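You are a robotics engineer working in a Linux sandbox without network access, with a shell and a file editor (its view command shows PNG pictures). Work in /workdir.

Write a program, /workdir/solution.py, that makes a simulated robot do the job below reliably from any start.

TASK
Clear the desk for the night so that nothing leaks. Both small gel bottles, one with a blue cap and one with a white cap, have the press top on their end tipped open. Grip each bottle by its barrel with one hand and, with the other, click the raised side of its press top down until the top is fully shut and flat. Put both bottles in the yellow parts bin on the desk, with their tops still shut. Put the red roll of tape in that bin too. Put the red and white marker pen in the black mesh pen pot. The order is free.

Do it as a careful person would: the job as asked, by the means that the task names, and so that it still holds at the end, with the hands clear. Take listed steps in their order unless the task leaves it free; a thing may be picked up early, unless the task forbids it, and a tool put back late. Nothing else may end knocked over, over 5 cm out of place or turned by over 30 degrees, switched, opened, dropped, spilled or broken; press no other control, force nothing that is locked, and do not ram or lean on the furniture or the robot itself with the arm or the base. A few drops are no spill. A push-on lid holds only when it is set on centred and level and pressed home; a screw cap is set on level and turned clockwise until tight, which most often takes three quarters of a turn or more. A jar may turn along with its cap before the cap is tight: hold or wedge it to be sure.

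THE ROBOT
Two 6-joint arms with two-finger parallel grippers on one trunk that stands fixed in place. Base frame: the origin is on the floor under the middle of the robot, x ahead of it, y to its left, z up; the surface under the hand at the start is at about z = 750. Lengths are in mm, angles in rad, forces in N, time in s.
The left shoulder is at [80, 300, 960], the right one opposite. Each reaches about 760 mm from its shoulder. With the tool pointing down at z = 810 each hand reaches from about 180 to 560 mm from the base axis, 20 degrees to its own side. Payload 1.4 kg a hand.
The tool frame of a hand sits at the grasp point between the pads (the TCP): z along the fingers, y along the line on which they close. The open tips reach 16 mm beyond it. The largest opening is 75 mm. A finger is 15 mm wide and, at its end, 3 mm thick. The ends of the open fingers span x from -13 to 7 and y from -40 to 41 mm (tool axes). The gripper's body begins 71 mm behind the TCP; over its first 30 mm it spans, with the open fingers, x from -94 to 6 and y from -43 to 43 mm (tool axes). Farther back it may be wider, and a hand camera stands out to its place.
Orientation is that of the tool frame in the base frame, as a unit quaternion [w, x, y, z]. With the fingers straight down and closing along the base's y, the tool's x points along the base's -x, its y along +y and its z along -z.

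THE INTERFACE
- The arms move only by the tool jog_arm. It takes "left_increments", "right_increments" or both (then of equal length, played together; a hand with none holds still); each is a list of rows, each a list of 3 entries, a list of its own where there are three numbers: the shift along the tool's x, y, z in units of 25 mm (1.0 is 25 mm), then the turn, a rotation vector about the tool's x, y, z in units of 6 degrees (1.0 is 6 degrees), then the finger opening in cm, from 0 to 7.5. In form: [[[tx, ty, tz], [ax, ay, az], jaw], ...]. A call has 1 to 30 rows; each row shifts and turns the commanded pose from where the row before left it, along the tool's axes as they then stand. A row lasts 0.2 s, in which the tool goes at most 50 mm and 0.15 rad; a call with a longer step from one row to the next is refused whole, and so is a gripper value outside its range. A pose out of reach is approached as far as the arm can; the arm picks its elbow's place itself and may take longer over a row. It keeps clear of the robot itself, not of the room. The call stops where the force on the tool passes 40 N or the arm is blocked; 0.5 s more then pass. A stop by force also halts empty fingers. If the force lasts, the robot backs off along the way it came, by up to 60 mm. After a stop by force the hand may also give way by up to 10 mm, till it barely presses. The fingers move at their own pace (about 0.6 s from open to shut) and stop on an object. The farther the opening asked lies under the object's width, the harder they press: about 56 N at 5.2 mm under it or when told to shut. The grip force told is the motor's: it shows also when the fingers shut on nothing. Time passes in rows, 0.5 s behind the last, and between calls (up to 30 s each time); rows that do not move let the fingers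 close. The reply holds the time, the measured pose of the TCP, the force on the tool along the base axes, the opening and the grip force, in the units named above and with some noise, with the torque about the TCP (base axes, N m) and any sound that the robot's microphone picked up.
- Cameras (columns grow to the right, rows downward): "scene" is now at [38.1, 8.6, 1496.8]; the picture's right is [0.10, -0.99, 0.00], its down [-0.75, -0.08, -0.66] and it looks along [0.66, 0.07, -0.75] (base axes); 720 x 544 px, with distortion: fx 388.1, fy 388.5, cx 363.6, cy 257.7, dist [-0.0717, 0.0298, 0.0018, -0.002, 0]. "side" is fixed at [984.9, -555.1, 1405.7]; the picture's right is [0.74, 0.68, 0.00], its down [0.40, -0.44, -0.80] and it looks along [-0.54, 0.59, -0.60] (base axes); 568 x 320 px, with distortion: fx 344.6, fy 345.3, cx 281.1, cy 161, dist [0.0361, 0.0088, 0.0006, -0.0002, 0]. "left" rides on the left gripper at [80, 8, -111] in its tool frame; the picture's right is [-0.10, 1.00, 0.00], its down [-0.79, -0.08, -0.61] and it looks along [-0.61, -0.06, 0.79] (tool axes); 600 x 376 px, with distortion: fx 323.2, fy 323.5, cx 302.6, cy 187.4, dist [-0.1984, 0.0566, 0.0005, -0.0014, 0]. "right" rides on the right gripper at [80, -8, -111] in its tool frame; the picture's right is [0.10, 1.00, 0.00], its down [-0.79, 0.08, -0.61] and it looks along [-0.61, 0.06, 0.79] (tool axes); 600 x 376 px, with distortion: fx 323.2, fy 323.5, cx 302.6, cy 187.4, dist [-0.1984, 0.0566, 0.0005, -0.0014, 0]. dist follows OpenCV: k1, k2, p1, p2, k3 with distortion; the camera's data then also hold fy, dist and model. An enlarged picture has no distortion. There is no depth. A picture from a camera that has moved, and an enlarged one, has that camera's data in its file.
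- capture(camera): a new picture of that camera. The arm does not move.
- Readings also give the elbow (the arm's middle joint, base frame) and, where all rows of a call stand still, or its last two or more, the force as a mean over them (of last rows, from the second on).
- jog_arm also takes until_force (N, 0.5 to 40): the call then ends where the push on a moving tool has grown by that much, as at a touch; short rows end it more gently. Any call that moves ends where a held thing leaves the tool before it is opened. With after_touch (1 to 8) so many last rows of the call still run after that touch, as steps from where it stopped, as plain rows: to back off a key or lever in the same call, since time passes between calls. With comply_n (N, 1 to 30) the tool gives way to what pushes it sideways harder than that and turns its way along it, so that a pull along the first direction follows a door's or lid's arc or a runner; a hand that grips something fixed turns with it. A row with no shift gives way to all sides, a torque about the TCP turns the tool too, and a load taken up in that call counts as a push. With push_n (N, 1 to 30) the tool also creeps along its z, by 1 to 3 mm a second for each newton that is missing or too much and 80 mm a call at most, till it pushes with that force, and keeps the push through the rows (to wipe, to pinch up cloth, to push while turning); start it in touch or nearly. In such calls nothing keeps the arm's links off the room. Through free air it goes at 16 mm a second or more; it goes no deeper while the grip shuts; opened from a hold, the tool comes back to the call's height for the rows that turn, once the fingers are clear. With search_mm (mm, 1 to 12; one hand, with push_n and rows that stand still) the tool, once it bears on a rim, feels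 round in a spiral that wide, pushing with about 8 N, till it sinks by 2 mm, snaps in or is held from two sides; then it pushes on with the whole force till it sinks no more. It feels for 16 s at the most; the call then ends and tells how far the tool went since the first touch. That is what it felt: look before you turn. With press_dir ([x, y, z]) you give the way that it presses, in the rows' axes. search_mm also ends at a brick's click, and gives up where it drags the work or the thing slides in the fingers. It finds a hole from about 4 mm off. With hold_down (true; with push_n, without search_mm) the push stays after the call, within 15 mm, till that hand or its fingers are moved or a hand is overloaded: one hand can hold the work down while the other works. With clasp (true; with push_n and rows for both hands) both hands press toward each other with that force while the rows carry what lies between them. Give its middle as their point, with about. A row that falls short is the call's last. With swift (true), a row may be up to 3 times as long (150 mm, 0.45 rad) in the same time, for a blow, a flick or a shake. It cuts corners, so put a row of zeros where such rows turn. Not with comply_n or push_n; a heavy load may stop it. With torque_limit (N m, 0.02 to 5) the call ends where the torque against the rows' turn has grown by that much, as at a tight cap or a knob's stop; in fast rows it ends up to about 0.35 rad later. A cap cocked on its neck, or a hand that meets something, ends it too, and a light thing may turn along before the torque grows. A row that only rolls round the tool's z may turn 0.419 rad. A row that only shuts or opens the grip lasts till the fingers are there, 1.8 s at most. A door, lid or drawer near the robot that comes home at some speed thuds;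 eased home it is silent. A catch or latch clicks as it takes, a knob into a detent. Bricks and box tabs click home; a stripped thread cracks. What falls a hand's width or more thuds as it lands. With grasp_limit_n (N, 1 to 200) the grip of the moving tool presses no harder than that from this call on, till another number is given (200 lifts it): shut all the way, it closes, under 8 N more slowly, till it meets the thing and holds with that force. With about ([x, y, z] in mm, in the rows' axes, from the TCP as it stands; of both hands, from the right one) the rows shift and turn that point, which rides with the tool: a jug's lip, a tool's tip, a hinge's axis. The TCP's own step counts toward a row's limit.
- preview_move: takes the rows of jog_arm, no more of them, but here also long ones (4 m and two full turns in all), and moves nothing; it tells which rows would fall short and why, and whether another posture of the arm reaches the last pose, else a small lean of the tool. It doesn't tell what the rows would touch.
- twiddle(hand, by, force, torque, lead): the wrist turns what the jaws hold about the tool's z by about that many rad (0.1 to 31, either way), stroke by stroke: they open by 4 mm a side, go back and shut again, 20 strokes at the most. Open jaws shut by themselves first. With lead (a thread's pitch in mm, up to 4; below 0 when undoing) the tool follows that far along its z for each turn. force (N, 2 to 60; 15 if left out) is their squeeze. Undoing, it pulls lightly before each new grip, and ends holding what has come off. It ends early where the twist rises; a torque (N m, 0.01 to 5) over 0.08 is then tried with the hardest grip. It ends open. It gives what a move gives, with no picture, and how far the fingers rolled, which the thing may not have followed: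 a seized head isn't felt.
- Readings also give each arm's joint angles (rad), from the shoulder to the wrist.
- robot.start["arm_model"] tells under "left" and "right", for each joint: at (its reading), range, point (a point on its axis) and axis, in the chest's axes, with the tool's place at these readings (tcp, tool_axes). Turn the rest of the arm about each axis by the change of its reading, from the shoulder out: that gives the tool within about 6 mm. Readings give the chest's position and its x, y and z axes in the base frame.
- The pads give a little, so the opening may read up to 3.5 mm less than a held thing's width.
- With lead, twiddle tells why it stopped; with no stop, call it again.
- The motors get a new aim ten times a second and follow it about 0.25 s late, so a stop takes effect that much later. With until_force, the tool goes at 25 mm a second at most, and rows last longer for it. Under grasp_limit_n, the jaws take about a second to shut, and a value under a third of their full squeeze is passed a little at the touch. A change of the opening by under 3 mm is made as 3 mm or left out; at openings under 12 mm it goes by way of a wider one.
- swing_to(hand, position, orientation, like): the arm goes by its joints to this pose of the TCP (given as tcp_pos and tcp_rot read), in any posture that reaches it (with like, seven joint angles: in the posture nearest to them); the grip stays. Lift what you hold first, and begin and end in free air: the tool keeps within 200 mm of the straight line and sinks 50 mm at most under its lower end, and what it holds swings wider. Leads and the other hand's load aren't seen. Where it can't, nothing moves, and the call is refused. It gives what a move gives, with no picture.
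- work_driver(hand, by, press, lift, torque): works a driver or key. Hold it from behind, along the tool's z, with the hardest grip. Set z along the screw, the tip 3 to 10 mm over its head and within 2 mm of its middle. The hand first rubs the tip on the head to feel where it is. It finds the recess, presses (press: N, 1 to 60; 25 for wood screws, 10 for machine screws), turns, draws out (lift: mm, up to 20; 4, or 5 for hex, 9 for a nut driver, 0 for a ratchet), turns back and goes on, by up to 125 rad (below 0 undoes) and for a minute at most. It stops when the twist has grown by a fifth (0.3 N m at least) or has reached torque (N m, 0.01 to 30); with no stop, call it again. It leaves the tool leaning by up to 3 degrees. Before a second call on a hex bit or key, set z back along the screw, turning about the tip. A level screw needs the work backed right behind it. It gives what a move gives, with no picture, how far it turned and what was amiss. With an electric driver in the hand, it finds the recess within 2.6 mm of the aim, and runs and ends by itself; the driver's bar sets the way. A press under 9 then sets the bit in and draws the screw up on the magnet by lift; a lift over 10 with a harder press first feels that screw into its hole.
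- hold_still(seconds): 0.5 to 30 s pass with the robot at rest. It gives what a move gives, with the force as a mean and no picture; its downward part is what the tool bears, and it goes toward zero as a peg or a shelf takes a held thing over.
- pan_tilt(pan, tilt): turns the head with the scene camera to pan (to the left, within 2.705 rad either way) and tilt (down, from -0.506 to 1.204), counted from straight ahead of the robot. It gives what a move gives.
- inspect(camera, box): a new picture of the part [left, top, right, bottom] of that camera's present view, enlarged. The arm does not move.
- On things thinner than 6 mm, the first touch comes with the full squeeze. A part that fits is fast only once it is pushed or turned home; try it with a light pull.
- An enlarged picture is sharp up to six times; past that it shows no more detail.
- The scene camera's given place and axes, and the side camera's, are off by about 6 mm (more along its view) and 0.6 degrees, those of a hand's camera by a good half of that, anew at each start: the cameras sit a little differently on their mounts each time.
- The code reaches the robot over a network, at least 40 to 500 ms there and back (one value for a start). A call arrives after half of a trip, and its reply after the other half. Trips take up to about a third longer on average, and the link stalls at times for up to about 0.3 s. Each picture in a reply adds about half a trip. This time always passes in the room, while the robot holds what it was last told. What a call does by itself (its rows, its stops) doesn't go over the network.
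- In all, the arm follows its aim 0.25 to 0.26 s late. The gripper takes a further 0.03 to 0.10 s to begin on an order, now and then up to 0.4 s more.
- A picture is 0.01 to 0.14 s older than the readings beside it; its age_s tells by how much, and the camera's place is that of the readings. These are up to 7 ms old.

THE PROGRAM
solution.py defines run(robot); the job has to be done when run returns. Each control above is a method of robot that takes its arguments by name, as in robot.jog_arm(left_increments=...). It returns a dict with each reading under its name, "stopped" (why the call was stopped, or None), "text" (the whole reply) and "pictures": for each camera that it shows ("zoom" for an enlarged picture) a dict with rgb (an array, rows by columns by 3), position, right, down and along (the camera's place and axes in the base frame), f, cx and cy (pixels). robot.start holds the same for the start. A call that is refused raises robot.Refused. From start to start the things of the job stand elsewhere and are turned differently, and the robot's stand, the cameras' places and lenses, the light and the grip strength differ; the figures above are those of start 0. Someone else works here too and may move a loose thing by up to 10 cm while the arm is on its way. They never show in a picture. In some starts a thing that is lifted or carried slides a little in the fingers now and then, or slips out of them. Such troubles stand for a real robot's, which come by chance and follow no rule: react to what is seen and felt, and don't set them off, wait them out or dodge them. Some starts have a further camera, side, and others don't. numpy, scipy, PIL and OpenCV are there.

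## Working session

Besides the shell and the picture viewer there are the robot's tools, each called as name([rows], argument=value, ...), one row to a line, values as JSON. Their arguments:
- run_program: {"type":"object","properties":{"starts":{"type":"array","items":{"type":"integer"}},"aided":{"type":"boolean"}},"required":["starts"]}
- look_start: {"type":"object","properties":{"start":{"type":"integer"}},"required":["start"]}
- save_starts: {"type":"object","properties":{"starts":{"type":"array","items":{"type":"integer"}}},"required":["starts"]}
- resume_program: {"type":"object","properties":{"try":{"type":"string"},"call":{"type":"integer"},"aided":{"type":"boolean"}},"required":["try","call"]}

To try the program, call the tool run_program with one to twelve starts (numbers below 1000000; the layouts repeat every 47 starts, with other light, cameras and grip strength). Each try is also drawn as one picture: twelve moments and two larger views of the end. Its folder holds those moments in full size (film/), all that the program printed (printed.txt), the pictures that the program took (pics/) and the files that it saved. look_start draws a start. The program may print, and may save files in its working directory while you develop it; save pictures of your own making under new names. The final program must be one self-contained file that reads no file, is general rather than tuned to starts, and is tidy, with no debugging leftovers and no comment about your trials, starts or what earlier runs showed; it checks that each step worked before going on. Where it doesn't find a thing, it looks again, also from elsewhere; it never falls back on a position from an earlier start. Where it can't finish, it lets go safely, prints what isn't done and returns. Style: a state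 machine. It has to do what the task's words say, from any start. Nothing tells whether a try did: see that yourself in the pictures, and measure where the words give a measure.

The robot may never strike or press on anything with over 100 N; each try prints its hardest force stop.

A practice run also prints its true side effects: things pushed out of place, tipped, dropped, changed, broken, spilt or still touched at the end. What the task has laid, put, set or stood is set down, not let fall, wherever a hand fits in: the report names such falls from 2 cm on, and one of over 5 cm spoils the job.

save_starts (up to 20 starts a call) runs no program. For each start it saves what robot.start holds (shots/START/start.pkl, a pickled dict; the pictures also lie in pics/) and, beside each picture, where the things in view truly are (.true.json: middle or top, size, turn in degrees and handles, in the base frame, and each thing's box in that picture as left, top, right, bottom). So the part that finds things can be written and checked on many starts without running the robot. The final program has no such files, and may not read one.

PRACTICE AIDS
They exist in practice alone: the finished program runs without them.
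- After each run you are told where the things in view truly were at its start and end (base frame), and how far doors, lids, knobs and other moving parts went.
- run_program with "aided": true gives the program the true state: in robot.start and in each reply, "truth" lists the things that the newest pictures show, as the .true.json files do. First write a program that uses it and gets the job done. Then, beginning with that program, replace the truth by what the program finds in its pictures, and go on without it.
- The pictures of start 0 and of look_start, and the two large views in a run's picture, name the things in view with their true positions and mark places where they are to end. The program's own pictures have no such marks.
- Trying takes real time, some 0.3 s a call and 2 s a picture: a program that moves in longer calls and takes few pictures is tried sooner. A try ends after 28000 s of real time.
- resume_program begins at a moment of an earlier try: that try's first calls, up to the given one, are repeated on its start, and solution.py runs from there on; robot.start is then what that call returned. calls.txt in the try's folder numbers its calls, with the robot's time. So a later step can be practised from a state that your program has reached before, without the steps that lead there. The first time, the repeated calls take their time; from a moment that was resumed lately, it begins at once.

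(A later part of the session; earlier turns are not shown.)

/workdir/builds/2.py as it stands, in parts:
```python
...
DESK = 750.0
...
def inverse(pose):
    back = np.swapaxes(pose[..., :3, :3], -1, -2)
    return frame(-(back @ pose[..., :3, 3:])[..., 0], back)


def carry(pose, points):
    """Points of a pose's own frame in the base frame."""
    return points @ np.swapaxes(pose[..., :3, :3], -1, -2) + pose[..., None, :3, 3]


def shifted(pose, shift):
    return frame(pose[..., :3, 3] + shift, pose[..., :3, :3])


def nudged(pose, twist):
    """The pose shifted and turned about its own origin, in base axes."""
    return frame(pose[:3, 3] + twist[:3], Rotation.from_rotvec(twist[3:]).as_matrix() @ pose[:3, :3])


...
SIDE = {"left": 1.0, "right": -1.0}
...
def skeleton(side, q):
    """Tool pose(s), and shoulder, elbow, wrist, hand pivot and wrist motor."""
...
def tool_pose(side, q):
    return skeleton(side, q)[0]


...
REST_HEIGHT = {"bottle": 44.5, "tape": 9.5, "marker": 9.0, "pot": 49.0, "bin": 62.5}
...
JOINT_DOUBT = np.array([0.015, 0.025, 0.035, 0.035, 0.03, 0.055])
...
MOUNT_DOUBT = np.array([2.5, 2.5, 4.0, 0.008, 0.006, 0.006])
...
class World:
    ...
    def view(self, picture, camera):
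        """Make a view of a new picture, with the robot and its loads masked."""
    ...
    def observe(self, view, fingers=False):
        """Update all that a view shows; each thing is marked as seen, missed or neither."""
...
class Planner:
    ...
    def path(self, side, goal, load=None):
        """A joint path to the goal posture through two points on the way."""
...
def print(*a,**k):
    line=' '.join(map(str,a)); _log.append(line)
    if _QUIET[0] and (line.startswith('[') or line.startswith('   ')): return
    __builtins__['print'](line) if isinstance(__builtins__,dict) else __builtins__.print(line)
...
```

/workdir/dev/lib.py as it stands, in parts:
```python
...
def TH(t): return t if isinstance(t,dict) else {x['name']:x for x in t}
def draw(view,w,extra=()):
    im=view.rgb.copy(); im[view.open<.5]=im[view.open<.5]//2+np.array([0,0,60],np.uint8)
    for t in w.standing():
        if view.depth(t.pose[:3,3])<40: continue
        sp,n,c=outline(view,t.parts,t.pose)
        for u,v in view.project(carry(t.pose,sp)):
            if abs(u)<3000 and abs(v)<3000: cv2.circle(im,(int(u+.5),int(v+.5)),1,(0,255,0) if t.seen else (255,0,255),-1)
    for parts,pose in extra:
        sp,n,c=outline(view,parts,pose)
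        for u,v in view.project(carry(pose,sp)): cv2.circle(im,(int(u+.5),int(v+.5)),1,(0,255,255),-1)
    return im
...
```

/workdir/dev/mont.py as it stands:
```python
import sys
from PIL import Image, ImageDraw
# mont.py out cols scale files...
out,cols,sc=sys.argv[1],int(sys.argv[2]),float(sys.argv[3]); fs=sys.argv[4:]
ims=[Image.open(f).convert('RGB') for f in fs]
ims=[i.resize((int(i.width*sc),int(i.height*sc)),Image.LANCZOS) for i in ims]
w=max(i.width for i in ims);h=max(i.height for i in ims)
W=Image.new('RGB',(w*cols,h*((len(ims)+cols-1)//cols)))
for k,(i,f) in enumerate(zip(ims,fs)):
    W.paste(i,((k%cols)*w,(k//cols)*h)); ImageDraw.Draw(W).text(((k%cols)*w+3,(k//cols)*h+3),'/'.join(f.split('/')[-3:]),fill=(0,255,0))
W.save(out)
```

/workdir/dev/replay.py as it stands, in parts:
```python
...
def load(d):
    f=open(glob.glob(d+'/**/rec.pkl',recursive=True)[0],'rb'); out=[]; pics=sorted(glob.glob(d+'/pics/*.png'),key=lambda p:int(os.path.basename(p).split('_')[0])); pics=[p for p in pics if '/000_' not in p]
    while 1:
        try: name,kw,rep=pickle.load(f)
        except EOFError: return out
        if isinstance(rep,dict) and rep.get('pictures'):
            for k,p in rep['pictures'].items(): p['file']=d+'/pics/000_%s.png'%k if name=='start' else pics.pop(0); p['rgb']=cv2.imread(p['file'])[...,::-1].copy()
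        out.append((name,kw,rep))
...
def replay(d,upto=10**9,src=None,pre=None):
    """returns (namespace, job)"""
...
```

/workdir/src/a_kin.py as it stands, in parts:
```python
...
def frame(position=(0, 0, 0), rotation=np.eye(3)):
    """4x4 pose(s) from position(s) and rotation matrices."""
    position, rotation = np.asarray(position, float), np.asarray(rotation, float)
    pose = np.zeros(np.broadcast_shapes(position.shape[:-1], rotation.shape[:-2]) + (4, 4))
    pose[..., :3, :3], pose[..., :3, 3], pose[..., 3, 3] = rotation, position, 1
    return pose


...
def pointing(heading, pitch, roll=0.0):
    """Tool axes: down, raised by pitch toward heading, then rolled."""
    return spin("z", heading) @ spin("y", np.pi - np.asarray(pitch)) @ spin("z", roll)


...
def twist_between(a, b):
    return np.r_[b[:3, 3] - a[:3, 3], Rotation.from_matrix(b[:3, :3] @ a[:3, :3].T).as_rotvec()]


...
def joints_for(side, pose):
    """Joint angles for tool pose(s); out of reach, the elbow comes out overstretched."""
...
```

```bash
cd /workdir; export OMP_NUM_THREADS=1; cat > dev/a12.py <<'E'
exec(open('/workdir/dev/lib.py').read())
from scipy.optimize import least_squares
def torque(side,q):
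    def pts(q):
        pose,J=skeleton(side,q); return np.array([(J[0]+J[1])/2,J[1],(J[1]+J[2])/2,J[2],J[3],carry(pose,np.array([[-40,0,-90.]]))[0]])[:,2]
    m=np.array([.6,.6,.4,.4,.4,.8])
    return np.array([-(pts(q+1e-5*e)-pts(q))@m/1e-5 for e in np.eye(6)])*9.81/1000
q0=np.array([0,.466,1.628,1.049,1.57,0])
for d in sys.argv[1:]:
    moves,pics=pickle.load(open(d+'/an.pkl','rb'))
    for side in SIDE:
        obs=[]
        for p in pics:
            if p['camera']!=side: continue
            way=np.zeros(6) if p['lag'] is None or p['state']=='survey' else np.tanh(p['lag']/.002)
            T=torque(side,p['joints'])
            for k,f in p['fits'].items():
                if k=='fingers' or f['q']<.6 or f['share']<.3 or f['inside'] or not f['true']: continue
                kind=k.split()[-1]
                if abs(f['true']['centre'][2]-DESK-REST_HEIGHT[kind])>2: continue
                rel=inverse(f['cam'])@f['pose']; N=f['noise'][:3,:3]+np.eye(3)*.1
                obs.append((p['joints'],inverse(tool_pose(side,p['joints']))@p['read'],T,way,rel[:,3],f['true']['centre'][:2]+[DESK+REST_HEIGHT[kind]],np.linalg.inv(np.linalg.cholesky(N))))
        Q,M,T,way,rel,true,W=map(np.array,zip(*obs)); T0=torque(side,q0)
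        def res(y,use):
            x=np.zeros(39); x[use]=y
            q=Q+x[:6]+x[12:18]*T+x[18:24]*way+x[24:30]*np.tanh(T/.05)+x[30:36]*(Q-q0); qq=q0+x[:6]+x[12:18]*T0+x[24:30]*np.tanh(T0/.05)
            cam=shifted(tool_pose(side,q),x[36:39]+tool_pose(side,q0)[:3,3]-tool_pose(side,qq)[:3,3])@M@nudged(np.eye(4),x[6:12])
            e=(cam@rel[:,:,None])[:,:3,0]-true
            return np.r_[(W@e[:,:,None]).ravel(),y/S[use]]
        S=np.r_[JOINT_DOUBT*1.5,MOUNT_DOUBT,[.004,.004,.004,.03,.03,.03],[.01]*12,[.02]*6,[2.]*3]
        def mask(*ks):
            u=np.zeros(39,bool); u[:12]=1
            for k in ks: u[k:k+6]=1
            return u
        for name,use in (('const',mask()),('+grav',mask(12)),('+backlash',mask(18)),('+gplay',mask(24)),('+gain',mask(30)),('+base',mask(36)),('all',mask(12,18,24,30,36))):
            r=least_squares(res,np.zeros(use.sum()),x_scale=S[use],args=(use,),loss='soft_l1',max_nfev=60); x=np.zeros(39); x[use]=r.x
            extra=' '.join(str(x[k:k+6]*(1000 if k<36 else 1)) for k in (12,18,24,30,36) if use[k]) if name!='all' else ''
            print(d[-7:],side[0],len(obs),'%-9s cost %.0f'%(name,r.cost),'off',x[:6]*1000,extra,'mount %s'%x[6:9] if name in('const','all') else '',flush=True)
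E
timeout 300 python3 dev/a12.py runs/018_start1 runs/018_start12
```

```text
_start1 l 49 const     cost 36 off [-14.6   1.8  -7.3  -7.9 -46.9  42.5]  mount [ 1.7  0.4 -2.3]
_start1 l 49 +grav     cost 26 off [ -9.5 -14.6   0.2 -19.1 -46.2  39. ] [-0.   1.1  1.8  7.8  4.3 -3.5] 
_start1 l 49 +backlash cost 30 off [-13.9   4.5  -8.1  -9.9 -46.4  35.7] [-3.  -1.1 -0.4 -0.3 -1.6  2.3] 
_start1 l 49 +gplay    cost 31 off [-13.9   1.4  -5.1 -12.6 -46.2  41.6] [  0.    0.1  -0.2   2.7  -0.5 -11.4] 
_start1 l 49 +gain     cost 31 off [-11.   -2.5   3.2 -14.8 -47.1  40.7] [-0.1 -3.  -6.  -8.1 -0.9  2.5] 
_start1 l 49 +base     cost 31 off [-13.5   6.3  -6.2 -13.3 -48.6  25.4] [ 0.4  1.6 -0.4] 
_start1 l 49 all       cost 19 off [-10.3 -11.7   7.4 -24.3 -46.4  26. ]  mount [ 0.7  0.8 -1.1]
_start1 r 24 const     cost 18 off [ 2.1  9.4 15.1 63.7 -2.8 -9.4]  mount [-2.6  0.4 -3.9]
_start1 r 24 +grav     cost 16 off [ -1.7  20.2  18.2  55.8  -6.8 -11.6] [  0.    0.1  -0.8   0.3 -21.   -2.1] 
_start1 r 24 +backlash cost 13 off [ -3.5  21.7  17.2  52.1  -8.1 -15.4] [ 0.3 -0.5  2.   2.6  5.3  0.8] 
_start1 r 24 +gplay    cost 16 off [ -3.4  18.   20.9  43.9  -6.  -13.5] [-0.   1.2  0.7  4.9 -4.  -3.8] 
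_start1 r 24 +gain     cost 15 off [  0.1  22.5   6.7  61.3  -7.6 -11.5] [-3.1  3.9  3.8  1.9  9.7  0.5] 
_start1 r 24 +base     cost 14 off [ -1.6  25.1  13.   54.   -7.2 -11.7] [-0.8 -3.2  4.7] 
_start1 r 24 all       cost 9 off [ -3.   28.7   1.4  55.1  -9.6 -18.3]  mount [-0.6  0.7 -1.4]
start12 l 45 const     cost 28 off [-4.4  9.  -9.6 15.9  1.7 75.9]  mount [-0.5  2.4  1.2]
start12 l 45 +grav     cost 25 off [-5.1 -7.7  1.2 13.7  0.3 74.9] [-0.   1.  -1.3  6.3  8.2 -0.1] 
start12 l 45 +backlash cost 23 off [-2.1 10.1 -6.3 12.5  1.2 76.5] [-1.5  0.1  0.6  2.  -0.6 -0.7] 
start12 l 45 +gplay    cost 28 off [-3.   9.4 -8.1 15.8  1.7 77.1] [ 0.   0.6 -0.3 -1.6  0.1 -2.8] 
start12 l 45 +gain     cost 25 off [-2.   4.9 -7.7 11.3  0.6 75.2] [-4.   2.2 -3.3 -7.2 -6.  -0.6] 
start12 l 45 +base     cost 27 off [-2.3 10.3 -6.7 12.2  1.8 77.1] [ 1.  -0.1 -0.7] 
start12 l 45 all       cost 16 off [-0.6  8.7  5.3  1.   1.5 77.3]  mount [-0.8  1.5  2.9]
start12 r 15 const     cost 6 off [-10.5   4.1  16.6  -7.3 -34.8 -22.8]  mount [-3.3  3.3  2.7]
start12 r 15 +grav     cost 6 off [-10.7   1.1  13.5  -6.4 -34.9 -22.4] [ 0.   0.5  0.3 -3.8 -7.2  0.1] 
start12 r 15 +backlash cost 5 off [-11.8  15.4   9.5  -8.3 -35.1 -24.9] [-1.5 -1.6  0.7 -0.4  2.1  0.3] 
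start12 r 15 +gplay    cost 5 off [-11.8   4.9  12.4  -8.8 -31.6 -24.4] [-0.   0.3  0.4  2.6 -0.8  0.2] 
start12 r 15 +gain     cost 5 off [-12.5  -0.6  25.5 -10.5 -33.4 -23.2] [ 6.3  5.2 -1.4  3.   3.6 -3.4] 
start12 r 15 +base     cost 5 off [-11.3   5.5   8.1  -4.7 -35.4 -24.1] [-0.2 -1.3  0.3] 
start12 r 15 all       cost 4 off [-10.3  -0.2  19.7 -14.  -31.  -23.2]  mount [-3.4  2.4  2.8]
```

```bash
cd /workdir; cat runs/017_start5/printed.txt | cut -c1-200 | tail -32; ls runs/017_start5/pics/*.png | tail -32 | tr '\n' ' '
```

```text
      press 5.0 [0.9 0.8 0.2] [-1.9, 1.7, 3.5] [('bl', 19.4), ('wh', 0.0)]
      [169] heard: click
      press 9.0 [ 0.7  0.2 -3.2] [-7.5, 1.9, 3.5] [('bl', -0.0), ('wh', 0.0)]
[158-173 t320 cpu0] press bl:-3,2/10 wh:-3,6 ta:-5,6 ma:-3,5/1 po:-5,3 bi:-5,5/1 w25.3
[173-178 t328 cpu0] let_go bl:-3,2/10 wh:-3,6 ta:-5,6 ma:-3,5/1 po:-5,3 bi:-5,5/1 w48.0
[178-181 t333 cpu1] review bl:-2,3/10 wh:-3,6 ta:-5,6 ma:-3,5/1 po:-5,3 bi:-5,5/1
[181-181 t333 cpu3] choose Move left blue bottle cost 45 at [455.3  23.8] -> InBin [611.4 186.3 798.5]
[181-183 t342 cpu0] approach bl:-1,4/10 wh:-3,6 ta:-5,6 ma:-3,5/1 po:-5,3 bi:-5,5/1 w47.7
[183-188 t349 cpu0] grip wh:-3,6 ta:-5,6 ma:-3,5/1 po:-5,3 bi:-5,5/1 w22.4
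      [190] stopped: stopped in row 6 (left hand): the held thing left the tool; the commanded pose is now the measured one
[188-191 t354 cpu0] transport wh:-3,6 ta:-6,6 ma:-3,5/1 po:-5,3 bi:-5,5/1 w0.0
trouble: the left arm was stopped: stopped in row 6 (left hand): the held thing left the tool; the commanded pose is now the measured one
[191-193 t358 cpu0] recover bl:? wh:-3,6 ta:-6,6 ma:-3,5/1 po:-5,3 bi:-5,5/1 w0.0
[193-194 t358 cpu1] review bl:? wh:-3,6 ta:-6,6 ma:-3,5/1 po:-5,3 bi:-5,5/1
[194-194 t358 cpu0] choose 
[194-217 t410 cpu4] search bl:? wh:-2,6 ta:-5,6 ma:-2,5/1 po:-5,3 bi:-4,5/1
[217-217 t410 cpu0] choose 
[217-240 t461 cpu4] search bl:? wh:-1,7 ta:-5,7 ma:-1,5/1 po:-4,4 bi:-4,5/1
[240-240 t461 cpu0] choose 
[240-263 t516 cpu4] search bl:? wh:-1,7 ta:-5,7 ma:-2,6/1 po:-5,4 bi:-4,6/1
[263-263 t516 cpu1] choose Move right marker cost 47 at [584.3 -64.1] -> InPot [430.2 122.3 823.2]
[263-266 t522 cpu1] approach bl:? wh:-1,7 ta:-5,7 ma:-2,6/1 po:-5,4 bi:-4,6/1 w41.9
[266-273 t530 cpu0] grip bl:? wh:-1,7 ta:-5,7 po:-5,4 bi:-4,6/1 w16.0
[273-277 t536 cpu1] transport bl:? wh:-1,8 ta:-5,7 po:-5,4 bi:-4,6/1 w15.7
[277-285 t546 cpu1] set_down bl:? wh:-1,8 ta:-5,7 ma:6,11,z3 po:-5,4 bi:-4,6/1 w35.8
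[285-288 t554 cpu1] review bl:? wh:-1,8 ta:-5,7 ma:6,11,z3 po:-5,4 bi:-4,6/1
[288-288 t554 cpu0] choose 
[288-288 t554 cpu0] choose 
[288-288 t554 cpu0] choose 
not done: put the blue bottle in the bin
[288-288 t554 cpu0] finish bl:? wh:-1,8 ta:-5,7 ma:6,11,z3 po:-5,4 bi:-4,6/1
calls 288 pictures 77 clock 554.3
runs/017_start5/pics/224_zoom.png runs/017_start5/pics/225_zoom.png runs/017_start5/pics/226_zoom.png runs/017_start5/pics/227_zoom.png runs/017_start5/pics/229_right.png runs/017_start5/pics/234_left.png runs/017_start5/pics/238_left.png runs/017_start5/pics/244_right.png runs/017_start5/pics/248_zoom.png runs/017_start5/pics/249_zoom.png runs/017_start5/pics/250_zoom.png runs/017_start5/pics/251_zoom.png runs/017_start5/pics/252_zoom.png runs/017_start5/pics/255_right.png runs/017_start5/pics/259_left.png runs/017_start5/pics/263_left.png runs/017_start5/pics/269_right.png runs/017_start5/pics/273_zoom.png runs/017_start5/pics/274_zoom.png runs/017_start5/pics/275_zoom.png runs/017_start5/pics/276_zoom.png runs/017_start5/pics/277_zoom.png runs/017_start5/pics/280_left.png runs/017_start5/pics/284_right.png runs/017_start5/pics/288_left.png runs/017_start5/pics/294_right.png runs/017_start5/pics/299_right.png runs/017_start5/pics/300_zoom.png runs/017_start5/pics/311_right.png runs/017_start5/pics/312_zoom.png runs/017_start5/pics/320_right.png runs/017_start5/pics/324_zoom.png 
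```

View /workdir/runs/017_start5/film.png

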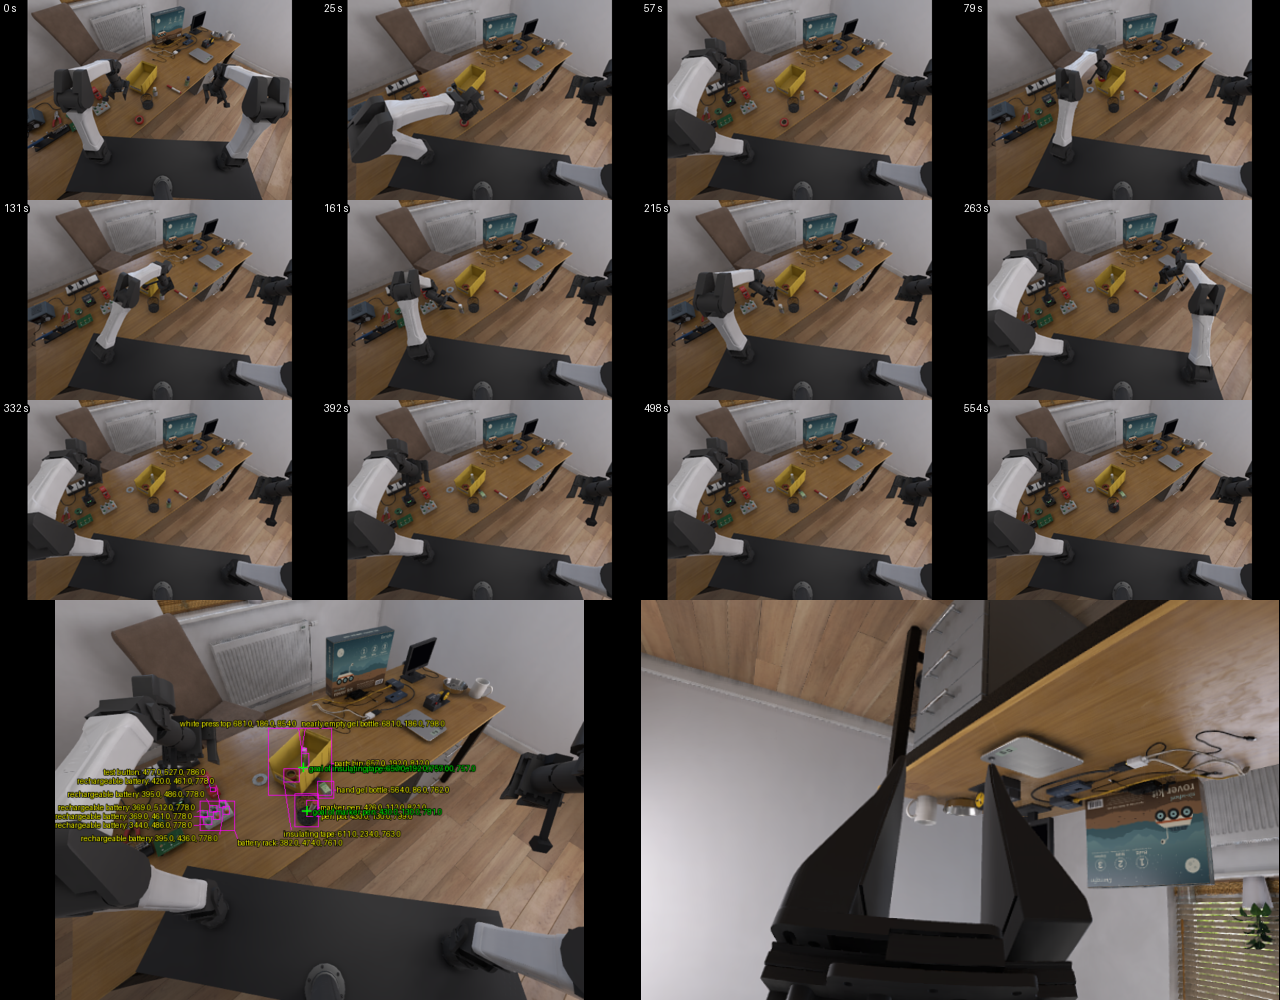

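```bash
cd /workdir; P=runs/017_start5/pics; python3 dev/mont.py view/m.png 3 0.8 $P/224_zoom.png $P/225_zoom.png $P/229_right.png $P/234_left.png $P/238_left.png $P/244_right.png $P/255_right.png $P/259_left.png $P/263_left.png
```

```text
(no output)
```

View /workdir/view/m.png

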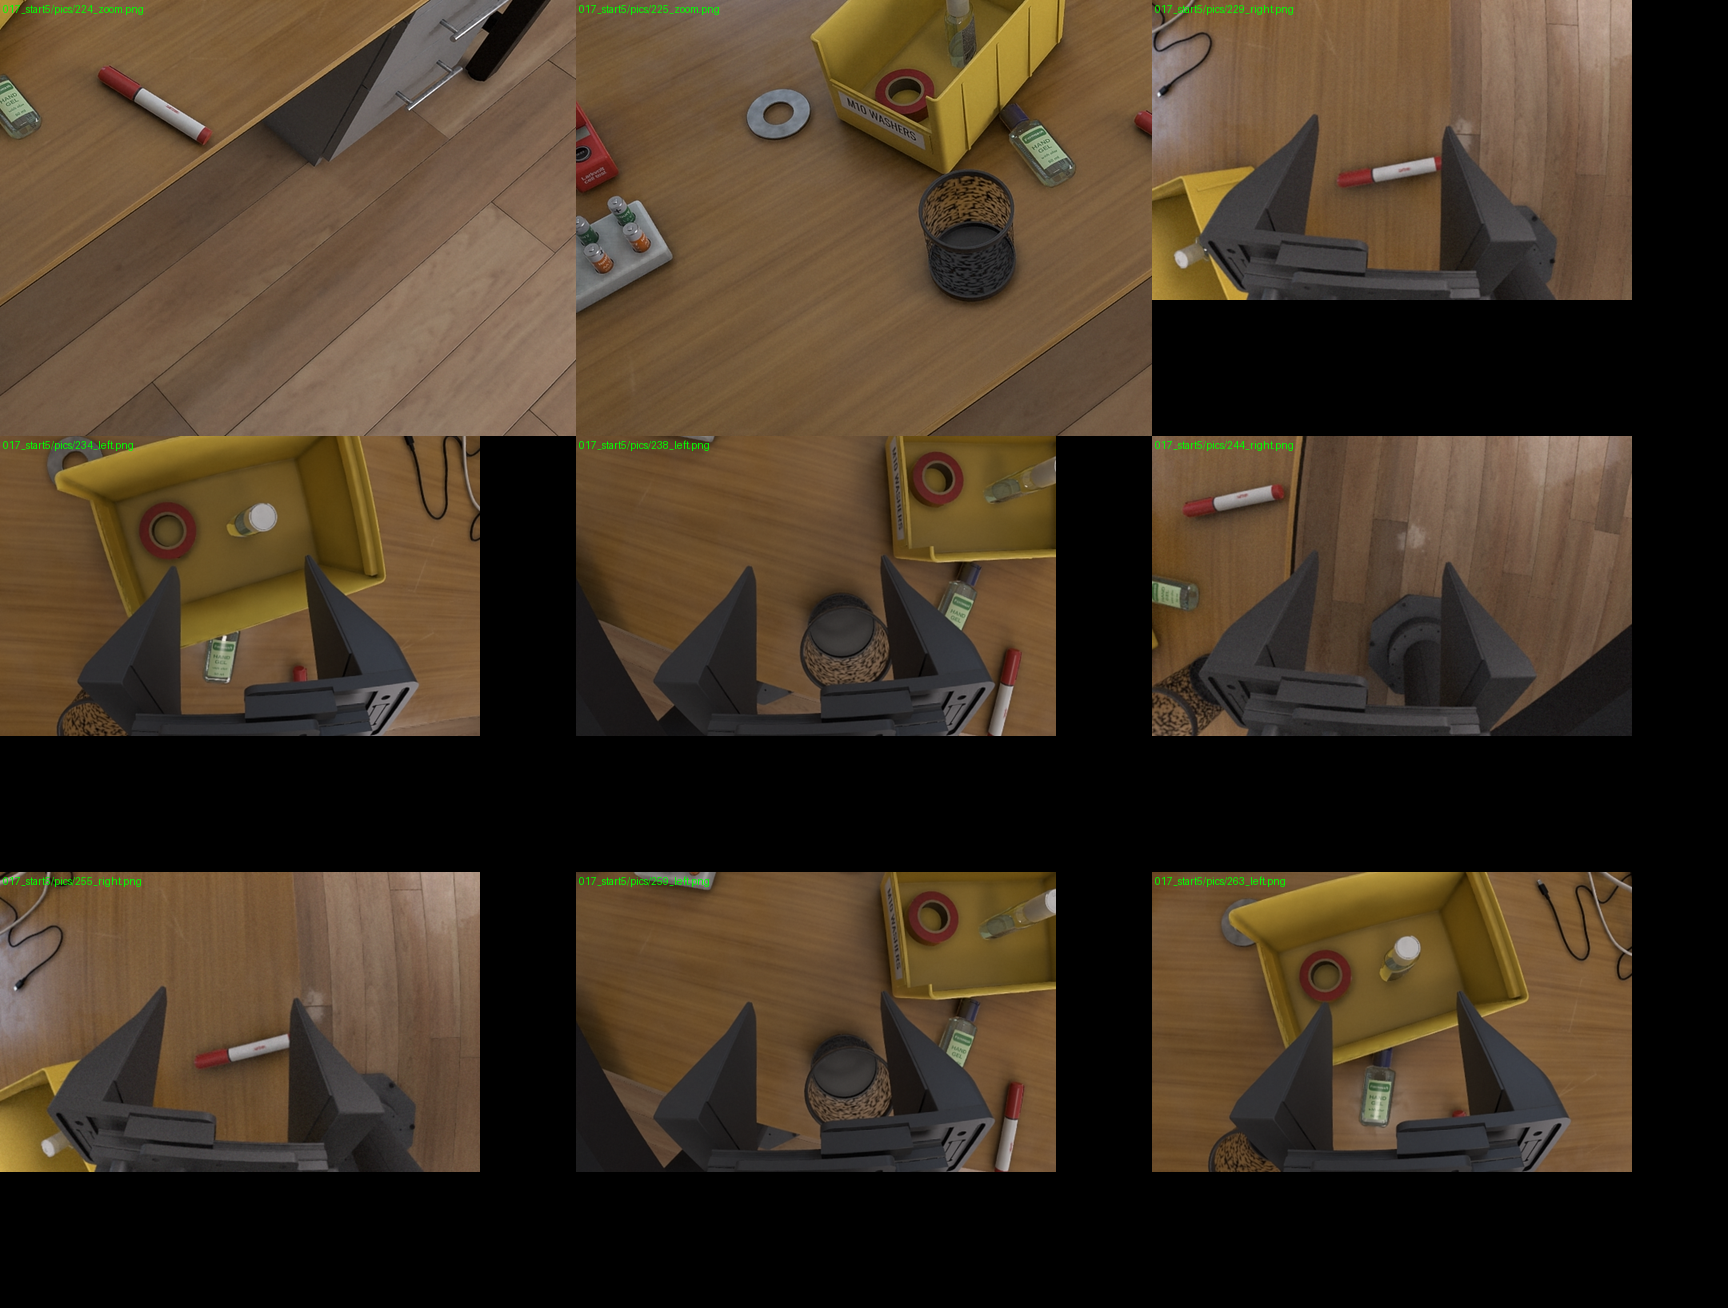

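```bash
cd /workdir; export OMP_NUM_THREADS=1; cut -c1-170 runs/018_start12/log.txt | sed -n 20,62p; cat > dev/r4.py <<'E'
# draw observe() results for calls in a range
import sys; sys.path.insert(0,'/workdir/dev')
from replay import *
d,src,a,b=sys.argv[1],sys.argv[2],int(sys.argv[3]),int(sys.argv[4]); ims=[]
def pre(ns):
    exec('def draw'+open('/workdir/dev/lib.py').read().split('def draw')[1],ns)
    W=ns['World']; o=W.observe
    def ob(self,view,*x,**k):
        r=o(self,view,*x,**k); j=ns['job']
        if a<=j.robot.n<=b:
            print('  obs',j.robot.n,view.camera,' '.join('%s q%.2f s%.2f%s'%(t.name[:2],f.quality,f.share,'' if t in r[1] else ' X') for t,f in r[0].items() if f.share>.1),'|',ns['_errs'](j))
            im=ns['draw'](view,self,[(t.parts,f.pose) for t,f in r[0].items() if t not in r[1] and f.share>.25]); cv2.putText(im,str(j.robot.n),(5,20),0,.7,(0,255,0),2); ims.append(im)
        return r
    W.observe=ob
    pr=ns['print']; ns['print']=lambda *x,**k: pr(*x) if a-3<=ns['job'].robot.n<=b+3 else None
ns,job=replay(d,b+1,src,pre)
ns['save']('/workdir/view/m.png',ims,min(3,len(ims)),float(sys.argv[5]) if len(sys.argv)>5 else .8)
E
timeout 500 python3 dev/r4.py runs/018_start12 builds/2.py 139 152
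```

```text
[50-50 t104 cpu4] choose Move left tape cost 70 at [309.2  59.2] -> InBin [636.6 144.7 769.5]
[50-52 t113 cpu0] approach bl:-4,0/-3(0.78) wh:-3,-0/5(1.28) ta:-4,0 ma:-3,0/-0 po:-4,1 bi:-3,0/-0 w33.2
[52-59 t122 cpu0] grip bl:-4,0/-3(0.78) wh:-3,-0/5(1.28) ma:-3,0/-0 po:-4,1 bi:-3,0/-0 w15.3
[59-62 t127 cpu1] transport bl:-1,-1/-3(0.61) wh:-2,-1/5(1.28) ma:-1,-1/-0 po:-2,-0 bi:-1,0/-0 w15.1
[62-77 t143 cpu1] set_down bl:-1,-2/7(0.60) wh:-1,-2/5(1.28) ta:-2,0 ma:-1,-2/-0 po:-2,-1 bi:-0,-1/-0 w27.2
[77-80 t148 cpu1] review bl:-2,-2/7(0.67) wh:-2,-2/5(1.36) ta:-2,-0 ma:-1,-2/-0 po:-2,-1 bi:-1,-1/-0
[80-80 t148 cpu17] choose Move left white bottle cost 37 at [486.3 -32.8] -> OnDesk [451.7 -44.  794.5]
[80-82 t170 cpu1] approach bl:-1,-1/7(0.67) wh:-2,-1/5(1.62) ta:-2,1 ma:-1,-1/-0 po:-2,-0 bi:-1,0/-0 w48.3
[82-91 t181 cpu0] grip bl:-1,-1/7(0.67) ta:-2,1 ma:-1,-1/-0 po:-2,-0 bi:-1,0/-0 w22.4
[91-94 t184 cpu0] transport bl:-2,-1/7(1.12) ta:-2,1 ma:-1,-1/-0 po:-2,-0 bi:-1,0/-0 w22.4
[94-108 t197 cpu1] set_down bl:-2,-1/-3(1.15) wh:-1,-0/5(1.82) ta:-2,1 ma:-1,-1/-0 po:-2,-0 bi:-1,0/-0 w37.4
[108-111 t204 cpu1] review bl:-1,-1/-3(1.21) wh:-2,-1/5(1.90) ta:-2,0 ma:-1,-1/-0 po:-2,-0 bi:-1,0/-0
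[111-111 t204 cpu5] choose Station right white bottle cost 25 at [448.2 -41. ]
[111-113 t214 cpu0] approach bl:0,2/-3(1.21) wh:-1,1/5(2.03) ta:-1,3 ma:1,1/0 po:-1,2 bi:-0,3/0 w47.9
[113-119 t222 cpu0] grip bl:0,2/-3(1.21) wh:-2,1/3(2.03) ta:-1,3 ma:1,1/0 po:-1,2 bi:-0,3/0 w24.7
      [131] heard: click
[119-133 t238 cpu1] press bl:0,2/-3(1.39) wh:1,0/3 ta:-1,3 ma:1,1/0 po:-1,2 bi:-0,2/0 w24.7
[133-138 t246 cpu0] let_go bl:0,2/-3(1.39) wh:1,0/3 ta:-1,3 ma:1,1/0 po:-1,2 bi:-0,2/0 w47.6
[138-141 t251 cpu1] review bl:0,2/-3(1.46) wh:-0,0/3 ta:-1,3 ma:1,1/0 po:-1,2 bi:-0,2/0
[141-141 t251 cpu3] choose Move left white bottle cost 24 at [449.6 -38.9] -> InBin [712.2 105.8 798.5]
the white bottle has moved by 39 mm
[141-144 t260 cpu1] approach bl:-0,1/-3(1.51) wh:-39,0/73 ta:-1,2 ma:1,0/0 po:-1,1 bi:-0,2/-0 w48.1
[144-147 t267 cpu1] review bl:-0,1/-3(1.58) wh:-39,0/-117 ta:-1,2 ma:1,0/0 po:-1,1 bi:-0,2/-0
[147-147 t267 cpu3] choose Move left white bottle cost 24 at [411.2 -38.7] -> InBin [710.4 115.6 798.5]
the white bottle has moved by 41 mm
[147-150 t275 cpu1] approach bl:0,1/-3(1.53) wh:2,-1/73 ta:-1,2 ma:1,-0/0 po:-1,1 bi:0,2/-0 w48.1
[150-153 t282 cpu1] review bl:0,1/-3(1.59) wh:0,-1/3 ta:-1,2 ma:1,-0/0 po:-1,1 bi:-0,1/-0
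[153-153 t282 cpu3] choose Move left white bottle cost 24 at [450.4 -39.8] -> InBin [708.  107.4 798.5]
the white bottle has moved by 39 mm
[153-156 t290 cpu1] approach bl:0,1/7(2.36) wh:-38,-1/73 ta:-1,1 ma:1,-0/0 po:-1,1 bi:0,1/-0 w48.1
[156-159 t296 cpu1] review bl:0,1/-3(1.78) wh:-38,-0/-117 ta:-1,1 ma:1,-0/0 po:-1,1 bi:0,1/-0
[159-159 t296 cpu3] choose Move left white bottle cost 26 at [411.8 -39.2] -> InBin [709.3 108.3 798.5]
the white bottle has moved by 40 mm
[159-162 t304 cpu1] approach bl:0,0/-3(1.85) wh:2,-1/73 ta:-1,1 ma:1,-0/0 po:-1,0 bi:0,1/-0 w48.1
[162-165 t310 cpu1] review bl:0,0/-3(1.92) wh:0,-1/3 ta:-1,1 ma:1,-0/0 po:-1,0 bi:0,1/-0
[165-165 t310 cpu3] choose Move left white bottle cost 28 at [450.5 -39.8] -> InBin [707.2 111.  798.5]
[165-167 t319 cpu1] approach bl:0,0/-3(1.99) wh:1,-1/13 ta:-0,1 ma:1,-1/0 po:-1,0 bi:0,1/-0 w48.1
[167-176 t330 cpu0] grip bl:0,0/-3(1.99) ta:-0,1 ma:1,-1/0 po:-1,0 bi:0,1/-0 w22.6
[176-180 t334 cpu1] transport bl:-0,0/-3(2.33) ta:-1,1 ma:1,-0/0 po:-1,0 bi:-0,1/-0 w22.6
[180-190 t348 cpu1] set_down bl:0,0/7(3.39) wh:-1,2 ta:-1,1 ma:1,-1/0 po:-1,0 bi:0,1/-0 w36.6
[190-193 t353 cpu1] review bl:0,1/7(3.46) wh:0,1 ta:-1,1 ma:1,-0/0 po:-1,1 bi:-0,1/-0
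[193-193 t353 cpu17] choose Move right blue bottle cost 53 at [ 678.1 -109.4] -> OnDesk [443.3 -49.6 794.5]
[193-195 t375 cpu0] approach bl:1,1/7(3.49) wh:0,2 ta:-1,2 ma:2,0/0 po:-1,1 bi:0,2/-0 w47.6
[133-138 t246 cpu0] let_go bl:0,2/-3(1.39) wh:1,0/3 ta:-1,3 ma:1,1/0 po:-1,2 bi:-0,2/0 w47.6
  obs 141 scene bl q1.00 s1.00 wh q0.84 s1.00 ta q1.00 s0.34 ma q0.82 s1.00 po q0.82 s1.00 bi q0.96 s0.89 | bl:0,2/-3(1.46) wh:-0,0/3 ta:-1,3 ma:1,1/0 po:-1,2 bi:-0,2/0
[138-141 t251 cpu0] review bl:0,2/-3(1.46) wh:-0,0/3 ta:-1,3 ma:1,1/0 po:-1,2 bi:-0,2/0
[141-141 t251 cpu1] choose Move left white bottle cost 24 at [449.6 -38.9] -> InBin [712.2 105.8 798.5]
  obs 143 left bl q0.82 s1.00 wh q0.38 s1.00 X ma q0.62 s0.74 | bl:-0,1/-3(1.51) wh:-0,-0/3 ta:-1,2 ma:1,0/0 po:-1,1 bi:-0,2/-0
  obs 144 scene ma q0.78 s1.00 po q1.00 s0.15 X | bl:-0,1/-3(1.51) wh:-0,-0/3 ta:-1,2 ma:1,0/0 po:-1,1 bi:-0,2/-0
the white bottle has moved by 39 mm
[141-144 t260 cpu1] approach bl:-0,1/-3(1.51) wh:-39,0/73 ta:-1,2 ma:1,0/0 po:-1,1 bi:-0,2/-0 w48.1
  obs 147 scene bl q1.00 s1.00 wh q0.53 s1.00 ta q1.00 s0.34 ma q0.82 s1.00 po q0.81 s1.00 bi q0.97 s0.89 | bl:-0,1/-3(1.58) wh:-39,0/-117 ta:-1,2 ma:1,0/0 po:-1,1 bi:-0,2/-0
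[144-147 t267 cpu0] review bl:-0,1/-3(1.58) wh:-39,0/-117 ta:-1,2 ma:1,0/0 po:-1,1 bi:-0,2/-0
[147-147 t267 cpu2] choose Move left white bottle cost 24 at [411.2 -38.7] -> InBin [710.4 115.6 798.5]
  obs 149 left bl q0.81 s1.00 wh q0.46 s1.00 X ma q0.72 s1.00 po q0.66 s0.78 bi q0.83 s0.66 | bl:0,1/-3(1.53) wh:-38,-0/-117 ta:-1,2 ma:1,-0/0 po:-1,1 bi:0,2/-0
  obs 150 scene ma q0.75 s0.96 po q0.97 s0.38 bi q1.00 s0.18 X | bl:0,1/-3(1.53) wh:-38,-0/-117 ta:-1,2 ma:1,-0/0 po:-1,1 bi:0,2/-0
the white bottle has moved by 41 mm
[147-150 t275 cpu1] approach bl:0,1/-3(1.53) wh:2,-1/73 ta:-1,2 ma:1,-0/0 po:-1,1 bi:0,2/-0 w48.1
[150-153 t282 cpu0] review bl:0,1/-3(1.59) wh:0,-1/3 ta:-1,2 ma:1,-0/0 po:-1,1 bi:-0,1/-0
[153-153 t282 cpu2] choose Move left white bottle cost 24 at [450.4 -39.8] -> InBin [708.  107.4 798.5]
[153-154 t282 cpu0] approach bl:0,1/-3(1.59) wh:0,-1/3 ta:-1,2 ma:1,-0/0 po:-1,1 bi:-0,1/-0 w48.1
calls 154 pictures 33 clock 282.1
end at 154
```

View /workdir/view/m.png

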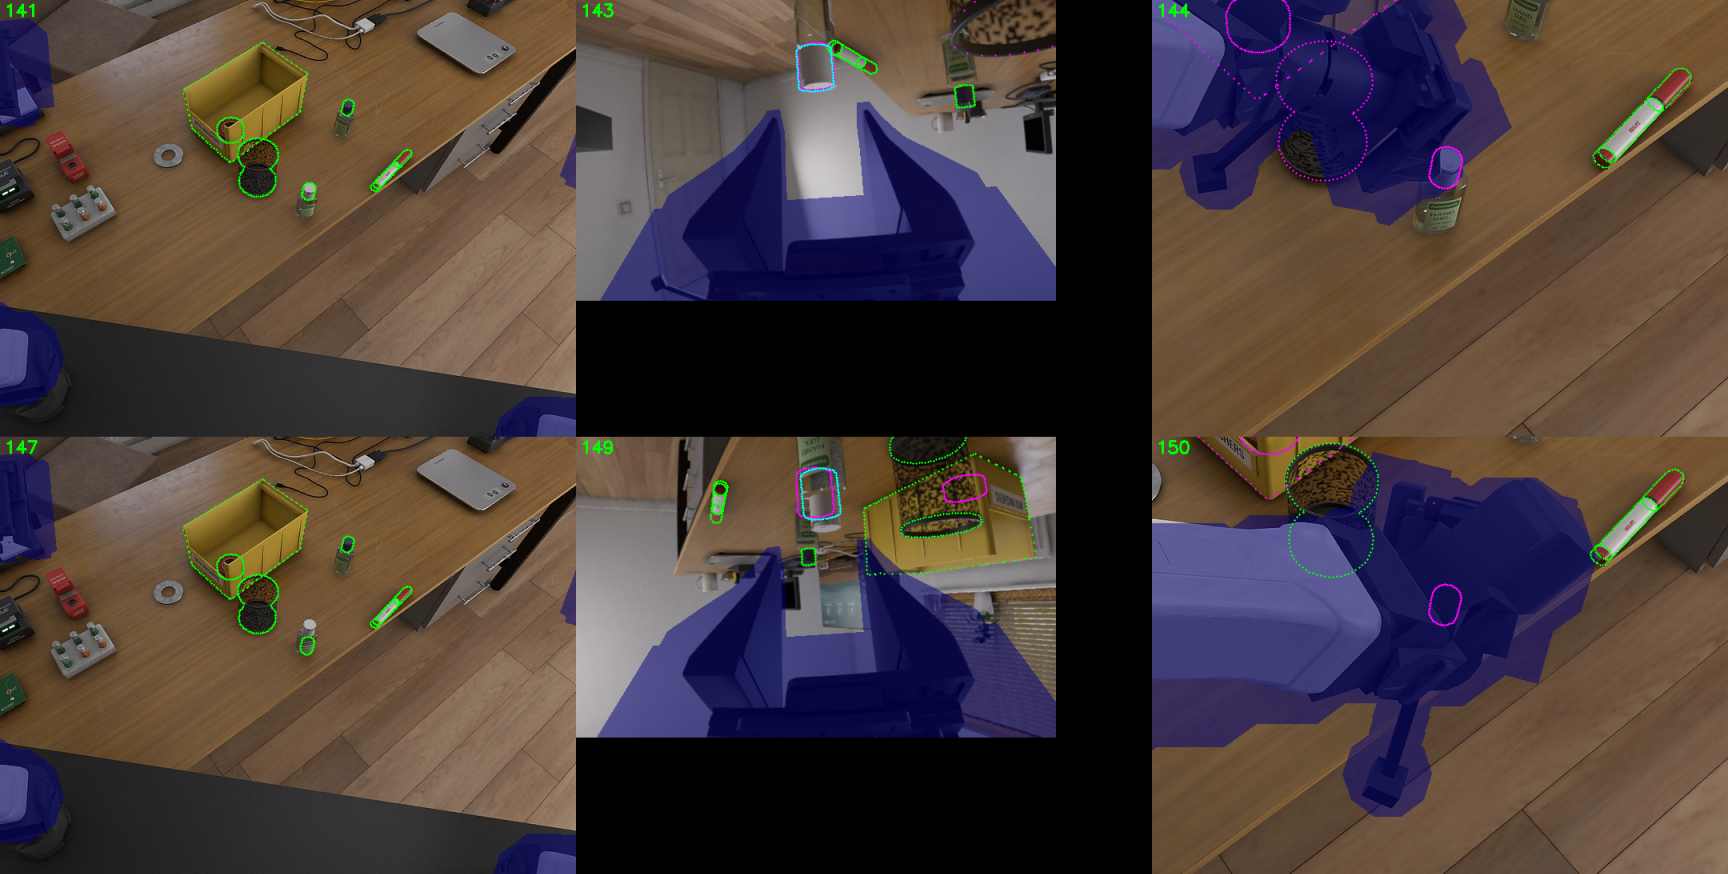

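```bash
cd /workdir; export OMP_NUM_THREADS=1; python3 - <<'E'
import sys,pickle,numpy as np
np.set_printoptions(precision=1,suppress=True,linewidth=200)
for d in ('runs/018_start1','runs/018_start12'):
    f=open(d+'/rec.pkl','rb'); last=None; n=0
    while 1:
        try: name,kw,rep=pickle.load(f)
        except EOFError: break
        if name=='jog_arm' and 'grasp_limit_n' in kw:
            s='left' if 'left_increments' in kw else 'right'
            print(n,s[0],'jaw',kw[s+'_increments'][0][2],'w',rep[s+'_grip_width'],'dq',(np.array(rep[s+'_joint angles'])-last[s+'_joint angles'])*1000,'dt %.1f'%(rep['clock']-last['clock']))
        if isinstance(rep,dict) and 'clock' in rep and 'left_joint angles' in rep: last=rep
        n+=1
E
cat dev/p4.py | head -50; grep -n swing runs/020_start1/calls.txt | head -5
```

```text
32 l jaw 0.0 w 2.8 dq [-2.  0.  0.  1. -1. -1. 12.] dt 1.3
35 l jaw 3.0 w 29.8 dq [ 0.  0.  0. -4.  4.  0. -3.] dt 1.2
47 l jaw 0.0 w 15.8 dq [-2. -1.  0.  2. -2.  3. -2.] dt 1.6
60 l jaw 2.7 w 27.2 dq [ 0. 17.  0. -2. -8.  2.  0.] dt 1.3
76 l jaw 0.0 w 15.2 dq [-1. -1.  0.  0.  5.  0. -2.] dt 1.9
91 l jaw 2.7 w 27.2 dq [ 1.  0.  0.  0. -2.  0.  0.] dt 1.1
107 l jaw 0.0 w 22.8 dq [-2. -9.  0.  0. -5. -9. -7.] dt 2.5
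117 l jaw 3.7 w 36.8 dq [0. 0. 0. 0. 0. 0. 2.] dt 1.2
134 r jaw 6.6 w 66.0 dq [ 0. -2.  0.  0.  2.  2.  0.] dt 1.2
149 r jaw 6.6 w 66.0 dq [ 0. -2.  0. -5.  5.  0.  5.] dt 1.2
163 r jaw 0.0 w 21.0 dq [ 2.  5.  0.  9. -2.  4.  4.] dt 2.5
178 r jaw 3.7 w 37.0 dq [-2.  0.  0. -7.  1. -2.  0.] dt 1.1
192 l jaw 0.0 w 22.5 dq [ 0. -7.  0.  7.  0. -3. -1.] dt 2.3
203 l jaw 3.7 w 36.5 dq [  0.  14.   0. -15.  13.   0.   0.] dt 1.2
219 r jaw 0.0 w 24.2 dq [  2.   5.   0.   4. -15.   0.   5.] dt 2.6
241 r jaw 4.8 w 48.2 dq [ 0. -4.  0. -7.  4. -2.  0.] dt 1.2
255 l jaw 0.0 w 22.5 dq [-2.  0.  0.  0.  0. -1.  1.] dt 2.5
267 l jaw 3.7 w 37.5 dq [ 0.  0.  0.  2. -2.  0. -1.] dt 1.7
281 l jaw 0.0 w 24.2 dq [ 0.  0.  0.  6. -2.  2.  4.] dt 2.6
299 l jaw 4.8 w 48.2 dq [ 0. -2.  0.  0.  0.  0.  0.] dt 1.3
312 l jaw 0.0 w 22.5 dq [0. 0. 0. 0. 3. 0. 2.] dt 2.3
321 l jaw 3.7 w 37.2 dq [ 2.  2.  0.  0. 15.  3.  1.] dt 1.2
333 l jaw 0.0 w 2.8 dq [-2. -4.  0.  4. -4.  0.  9.] dt 1.5
340 l jaw 3.0 w 30.0 dq [-12.  -1.   0.   3.   6.  25. -14.] dt 1.2
355 l jaw 0.0 w 16.0 dq [-2.  7.  0. -9. -2. -2. -2.] dt 2.1
365 l jaw 3.6 w 36.0 dq [ -1.   5.   0.   0. -16.   0.   0.] dt 1.4
28 l jaw 5.12 w 51.2 dq [-2.  5.  0.  0.  5. -1. -9.] dt 1.2
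45 l jaw 5.12 w 51.0 dq [  2.   4.   0.   2.   0. -14.   0.] dt 1.2
59 l jaw 0.0 w 15.3 dq [ 2.  0.  0. -6.  0.  0.  3.] dt 2.1
75 l jaw 2.7 w 27.2 dq [ 0.  0.  0. 19. -4.  0.  0.] dt 1.2
91 l jaw 0.0 w 22.4 dq [ 0.  5.  0. -4. -5. -2. -1.] dt 2.8
106 l jaw 3.7 w 37.4 dq [ 0.  0.  0.  0. -9.  0.  0.] dt 1.2
119 r jaw 0.0 w 24.7 dq [ 0.  2.  0. -1.  0. -4.  2.] dt 2.6
137 r jaw 4.8 w 47.6 dq [ 0.  0.  0.  0. -2.  0.  0.] dt 1.2
176 l jaw 0.0 w 22.6 dq [ 2.  0.  0.  2. -2. -6. -2.] dt 2.7
188 l jaw 3.7 w 36.6 dq [2. 0. 0. 3. 0. 0. 0.] dt 1.2
204 r jaw 0.0 w 22.8 dq [0. 0. 0. 5. 3. 3. 3.] dt 2.8
217 r jaw 3.7 w 36.7 dq [  0.   0.   0.  10. -12.  -1.   2.] dt 1.2
232 r jaw 0.0 w 24.3 dq [  0.   5.   0. -16.  16.   0.  -5.] dt 2.6
250 r jaw 4.8 w 48.3 dq [2. 0. 0. 0. 1. 0. 0.] dt 1.2
263 l jaw 0.0 w 22.6 dq [  2.   0.   0.   3. -11.   6.   2.] dt 2.8
275 l jaw 3.7 w 36.6 dq [0. 0. 0. 0. 0. 0. 0.] dt 1.2
288 r jaw 0.0 w 15.8 dq [ 1. -2.  0.  2.  0.  3. -2.] dt 2.4
297 r jaw 3.6 w 35.7 dq [ 2.  0.  0.  0. -1.  0.  0.] dt 1.2
import pickle
def run(robot):
    w=World(robot); out=[]
    def swing(a,aim):
        pose=tool_pose(a.side,aim); x,y,z,w=Rotation.from_matrix(pose[:3,:3]).as_quat().tolist()
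        a.take(robot.swing_to(hand=a.side,position=pose[:3,3].tolist(),orientation=[w,x,y,z],like=np.insert(aim,2,0).tolist())); a.aim=aim
    for side,pose in (('right',frame([635,-93,920],pointing(.44,.8))),):
        a=w.arms[side]; a.resync(); a.follow([joints_for(side,shifted(a.pose,50*UP)),joints_for(side,pose)]); a.resync(); base=a.aim.copy()
        for j in range(5):
            for v in list(range(0,41,5))+list(range(35,-41,-5))+list(range(-35,1,5)):
                swing(a,base+np.eye(6)[j]*v/1000); out.append((side,'sweep',j,a.aim-base,a.read-base))
        for t,f in (('swing',lambda q:swing(a,q)),('jog',lambda q:a.send([q])),('jogstill',lambda q:a.send([q,q,q]))):
            swing(a,base)
            for v in (20,-20)*12:
                f(base+np.eye(6)[0]*v/1000); out.append((side,t,0,a.aim-base,a.read-base))
        swing(a,base)
        for v in range(15): a.send([a.aim]); out.append((side,'still',0,a.aim-base,a.read-base))
    pickle.dump(out,open('out.pkl','wb'))
1:1 0.9 s swing_to
3:3 4.2 s swing_to
4:4 5.1 s swing_to
5:5 5.9 s swing_to
6:6 6.8 s swing_to
```

```bash
cd /workdir; python3 - <<'E'
import pickle,glob,numpy as np
np.set_printoptions(precision=0,suppress=True,linewidth=200)
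exec(open('src/a_kin.py').read())
out=pickle.load(open(glob.glob('runs/020_start1/**/out.pkl',recursive=True)[0],'rb'))
base=joints_for('right',frame([635,-93,920],pointing(.44,.8))); np.set_printoptions(precision=1)
for s,t,j,a,r in out:
    if t in('still',): print(t,r*1000,twist_between(tool_pose(s,base),tool_pose(s,base+r))*[1,1,1,57,57,57])
E
```

```text
still [-6.   3.   2.   0.  -1.   2.1] [ 0.6 -3.4 -2.5  0.   0.3 -0.4]
still [-6.   3.   2.   0.  -1.   2.1] [ 0.6 -3.4 -2.5  0.   0.3 -0.4]
still [-6.   3.   2.   0.  -1.   2.1] [ 0.6 -3.4 -2.5  0.   0.3 -0.4]
still [-6.   3.   2.   0.  -1.   2.1] [ 0.6 -3.4 -2.5  0.   0.3 -0.4]
still [-6.   3.   2.   0.  -1.   2.1] [ 0.6 -3.4 -2.5  0.   0.3 -0.4]
still [-4.   3.   2.   0.  -1.   2.1] [ 0.2 -2.2 -2.5  0.   0.3 -0.3]
still [-4.   3.   2.   0.  -1.   2.1] [ 0.2 -2.2 -2.5  0.   0.3 -0.3]
still [-4.   3.   2.   0.  -1.   2.1] [ 0.2 -2.2 -2.5  0.   0.3 -0.3]
still [-4.   3.   2.   0.  -1.   2.1] [ 0.2 -2.2 -2.5  0.   0.3 -0.3]
still [-4.   3.   2.   0.  -1.   2.1] [ 0.2 -2.2 -2.5  0.   0.3 -0.3]
still [-4.   3.   2.   0.  -1.   2.1] [ 0.2 -2.2 -2.5  0.   0.3 -0.3]
still [-4.   3.   2.   0.  -1.   2.1] [ 0.2 -2.2 -2.5  0.   0.3 -0.3]
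still [-4.   3.   2.   0.  -1.   2.1] [ 0.2 -2.2 -2.5  0.   0.3 -0.3]
still [-4.   3.   2.   0.  -1.   2.1] [ 0.2 -2.2 -2.5  0.   0.3 -0.3]
still [-4.   3.   2.   0.  -1.   2.1] [ 0.2 -2.2 -2.5  0.   0.3 -0.3]
```

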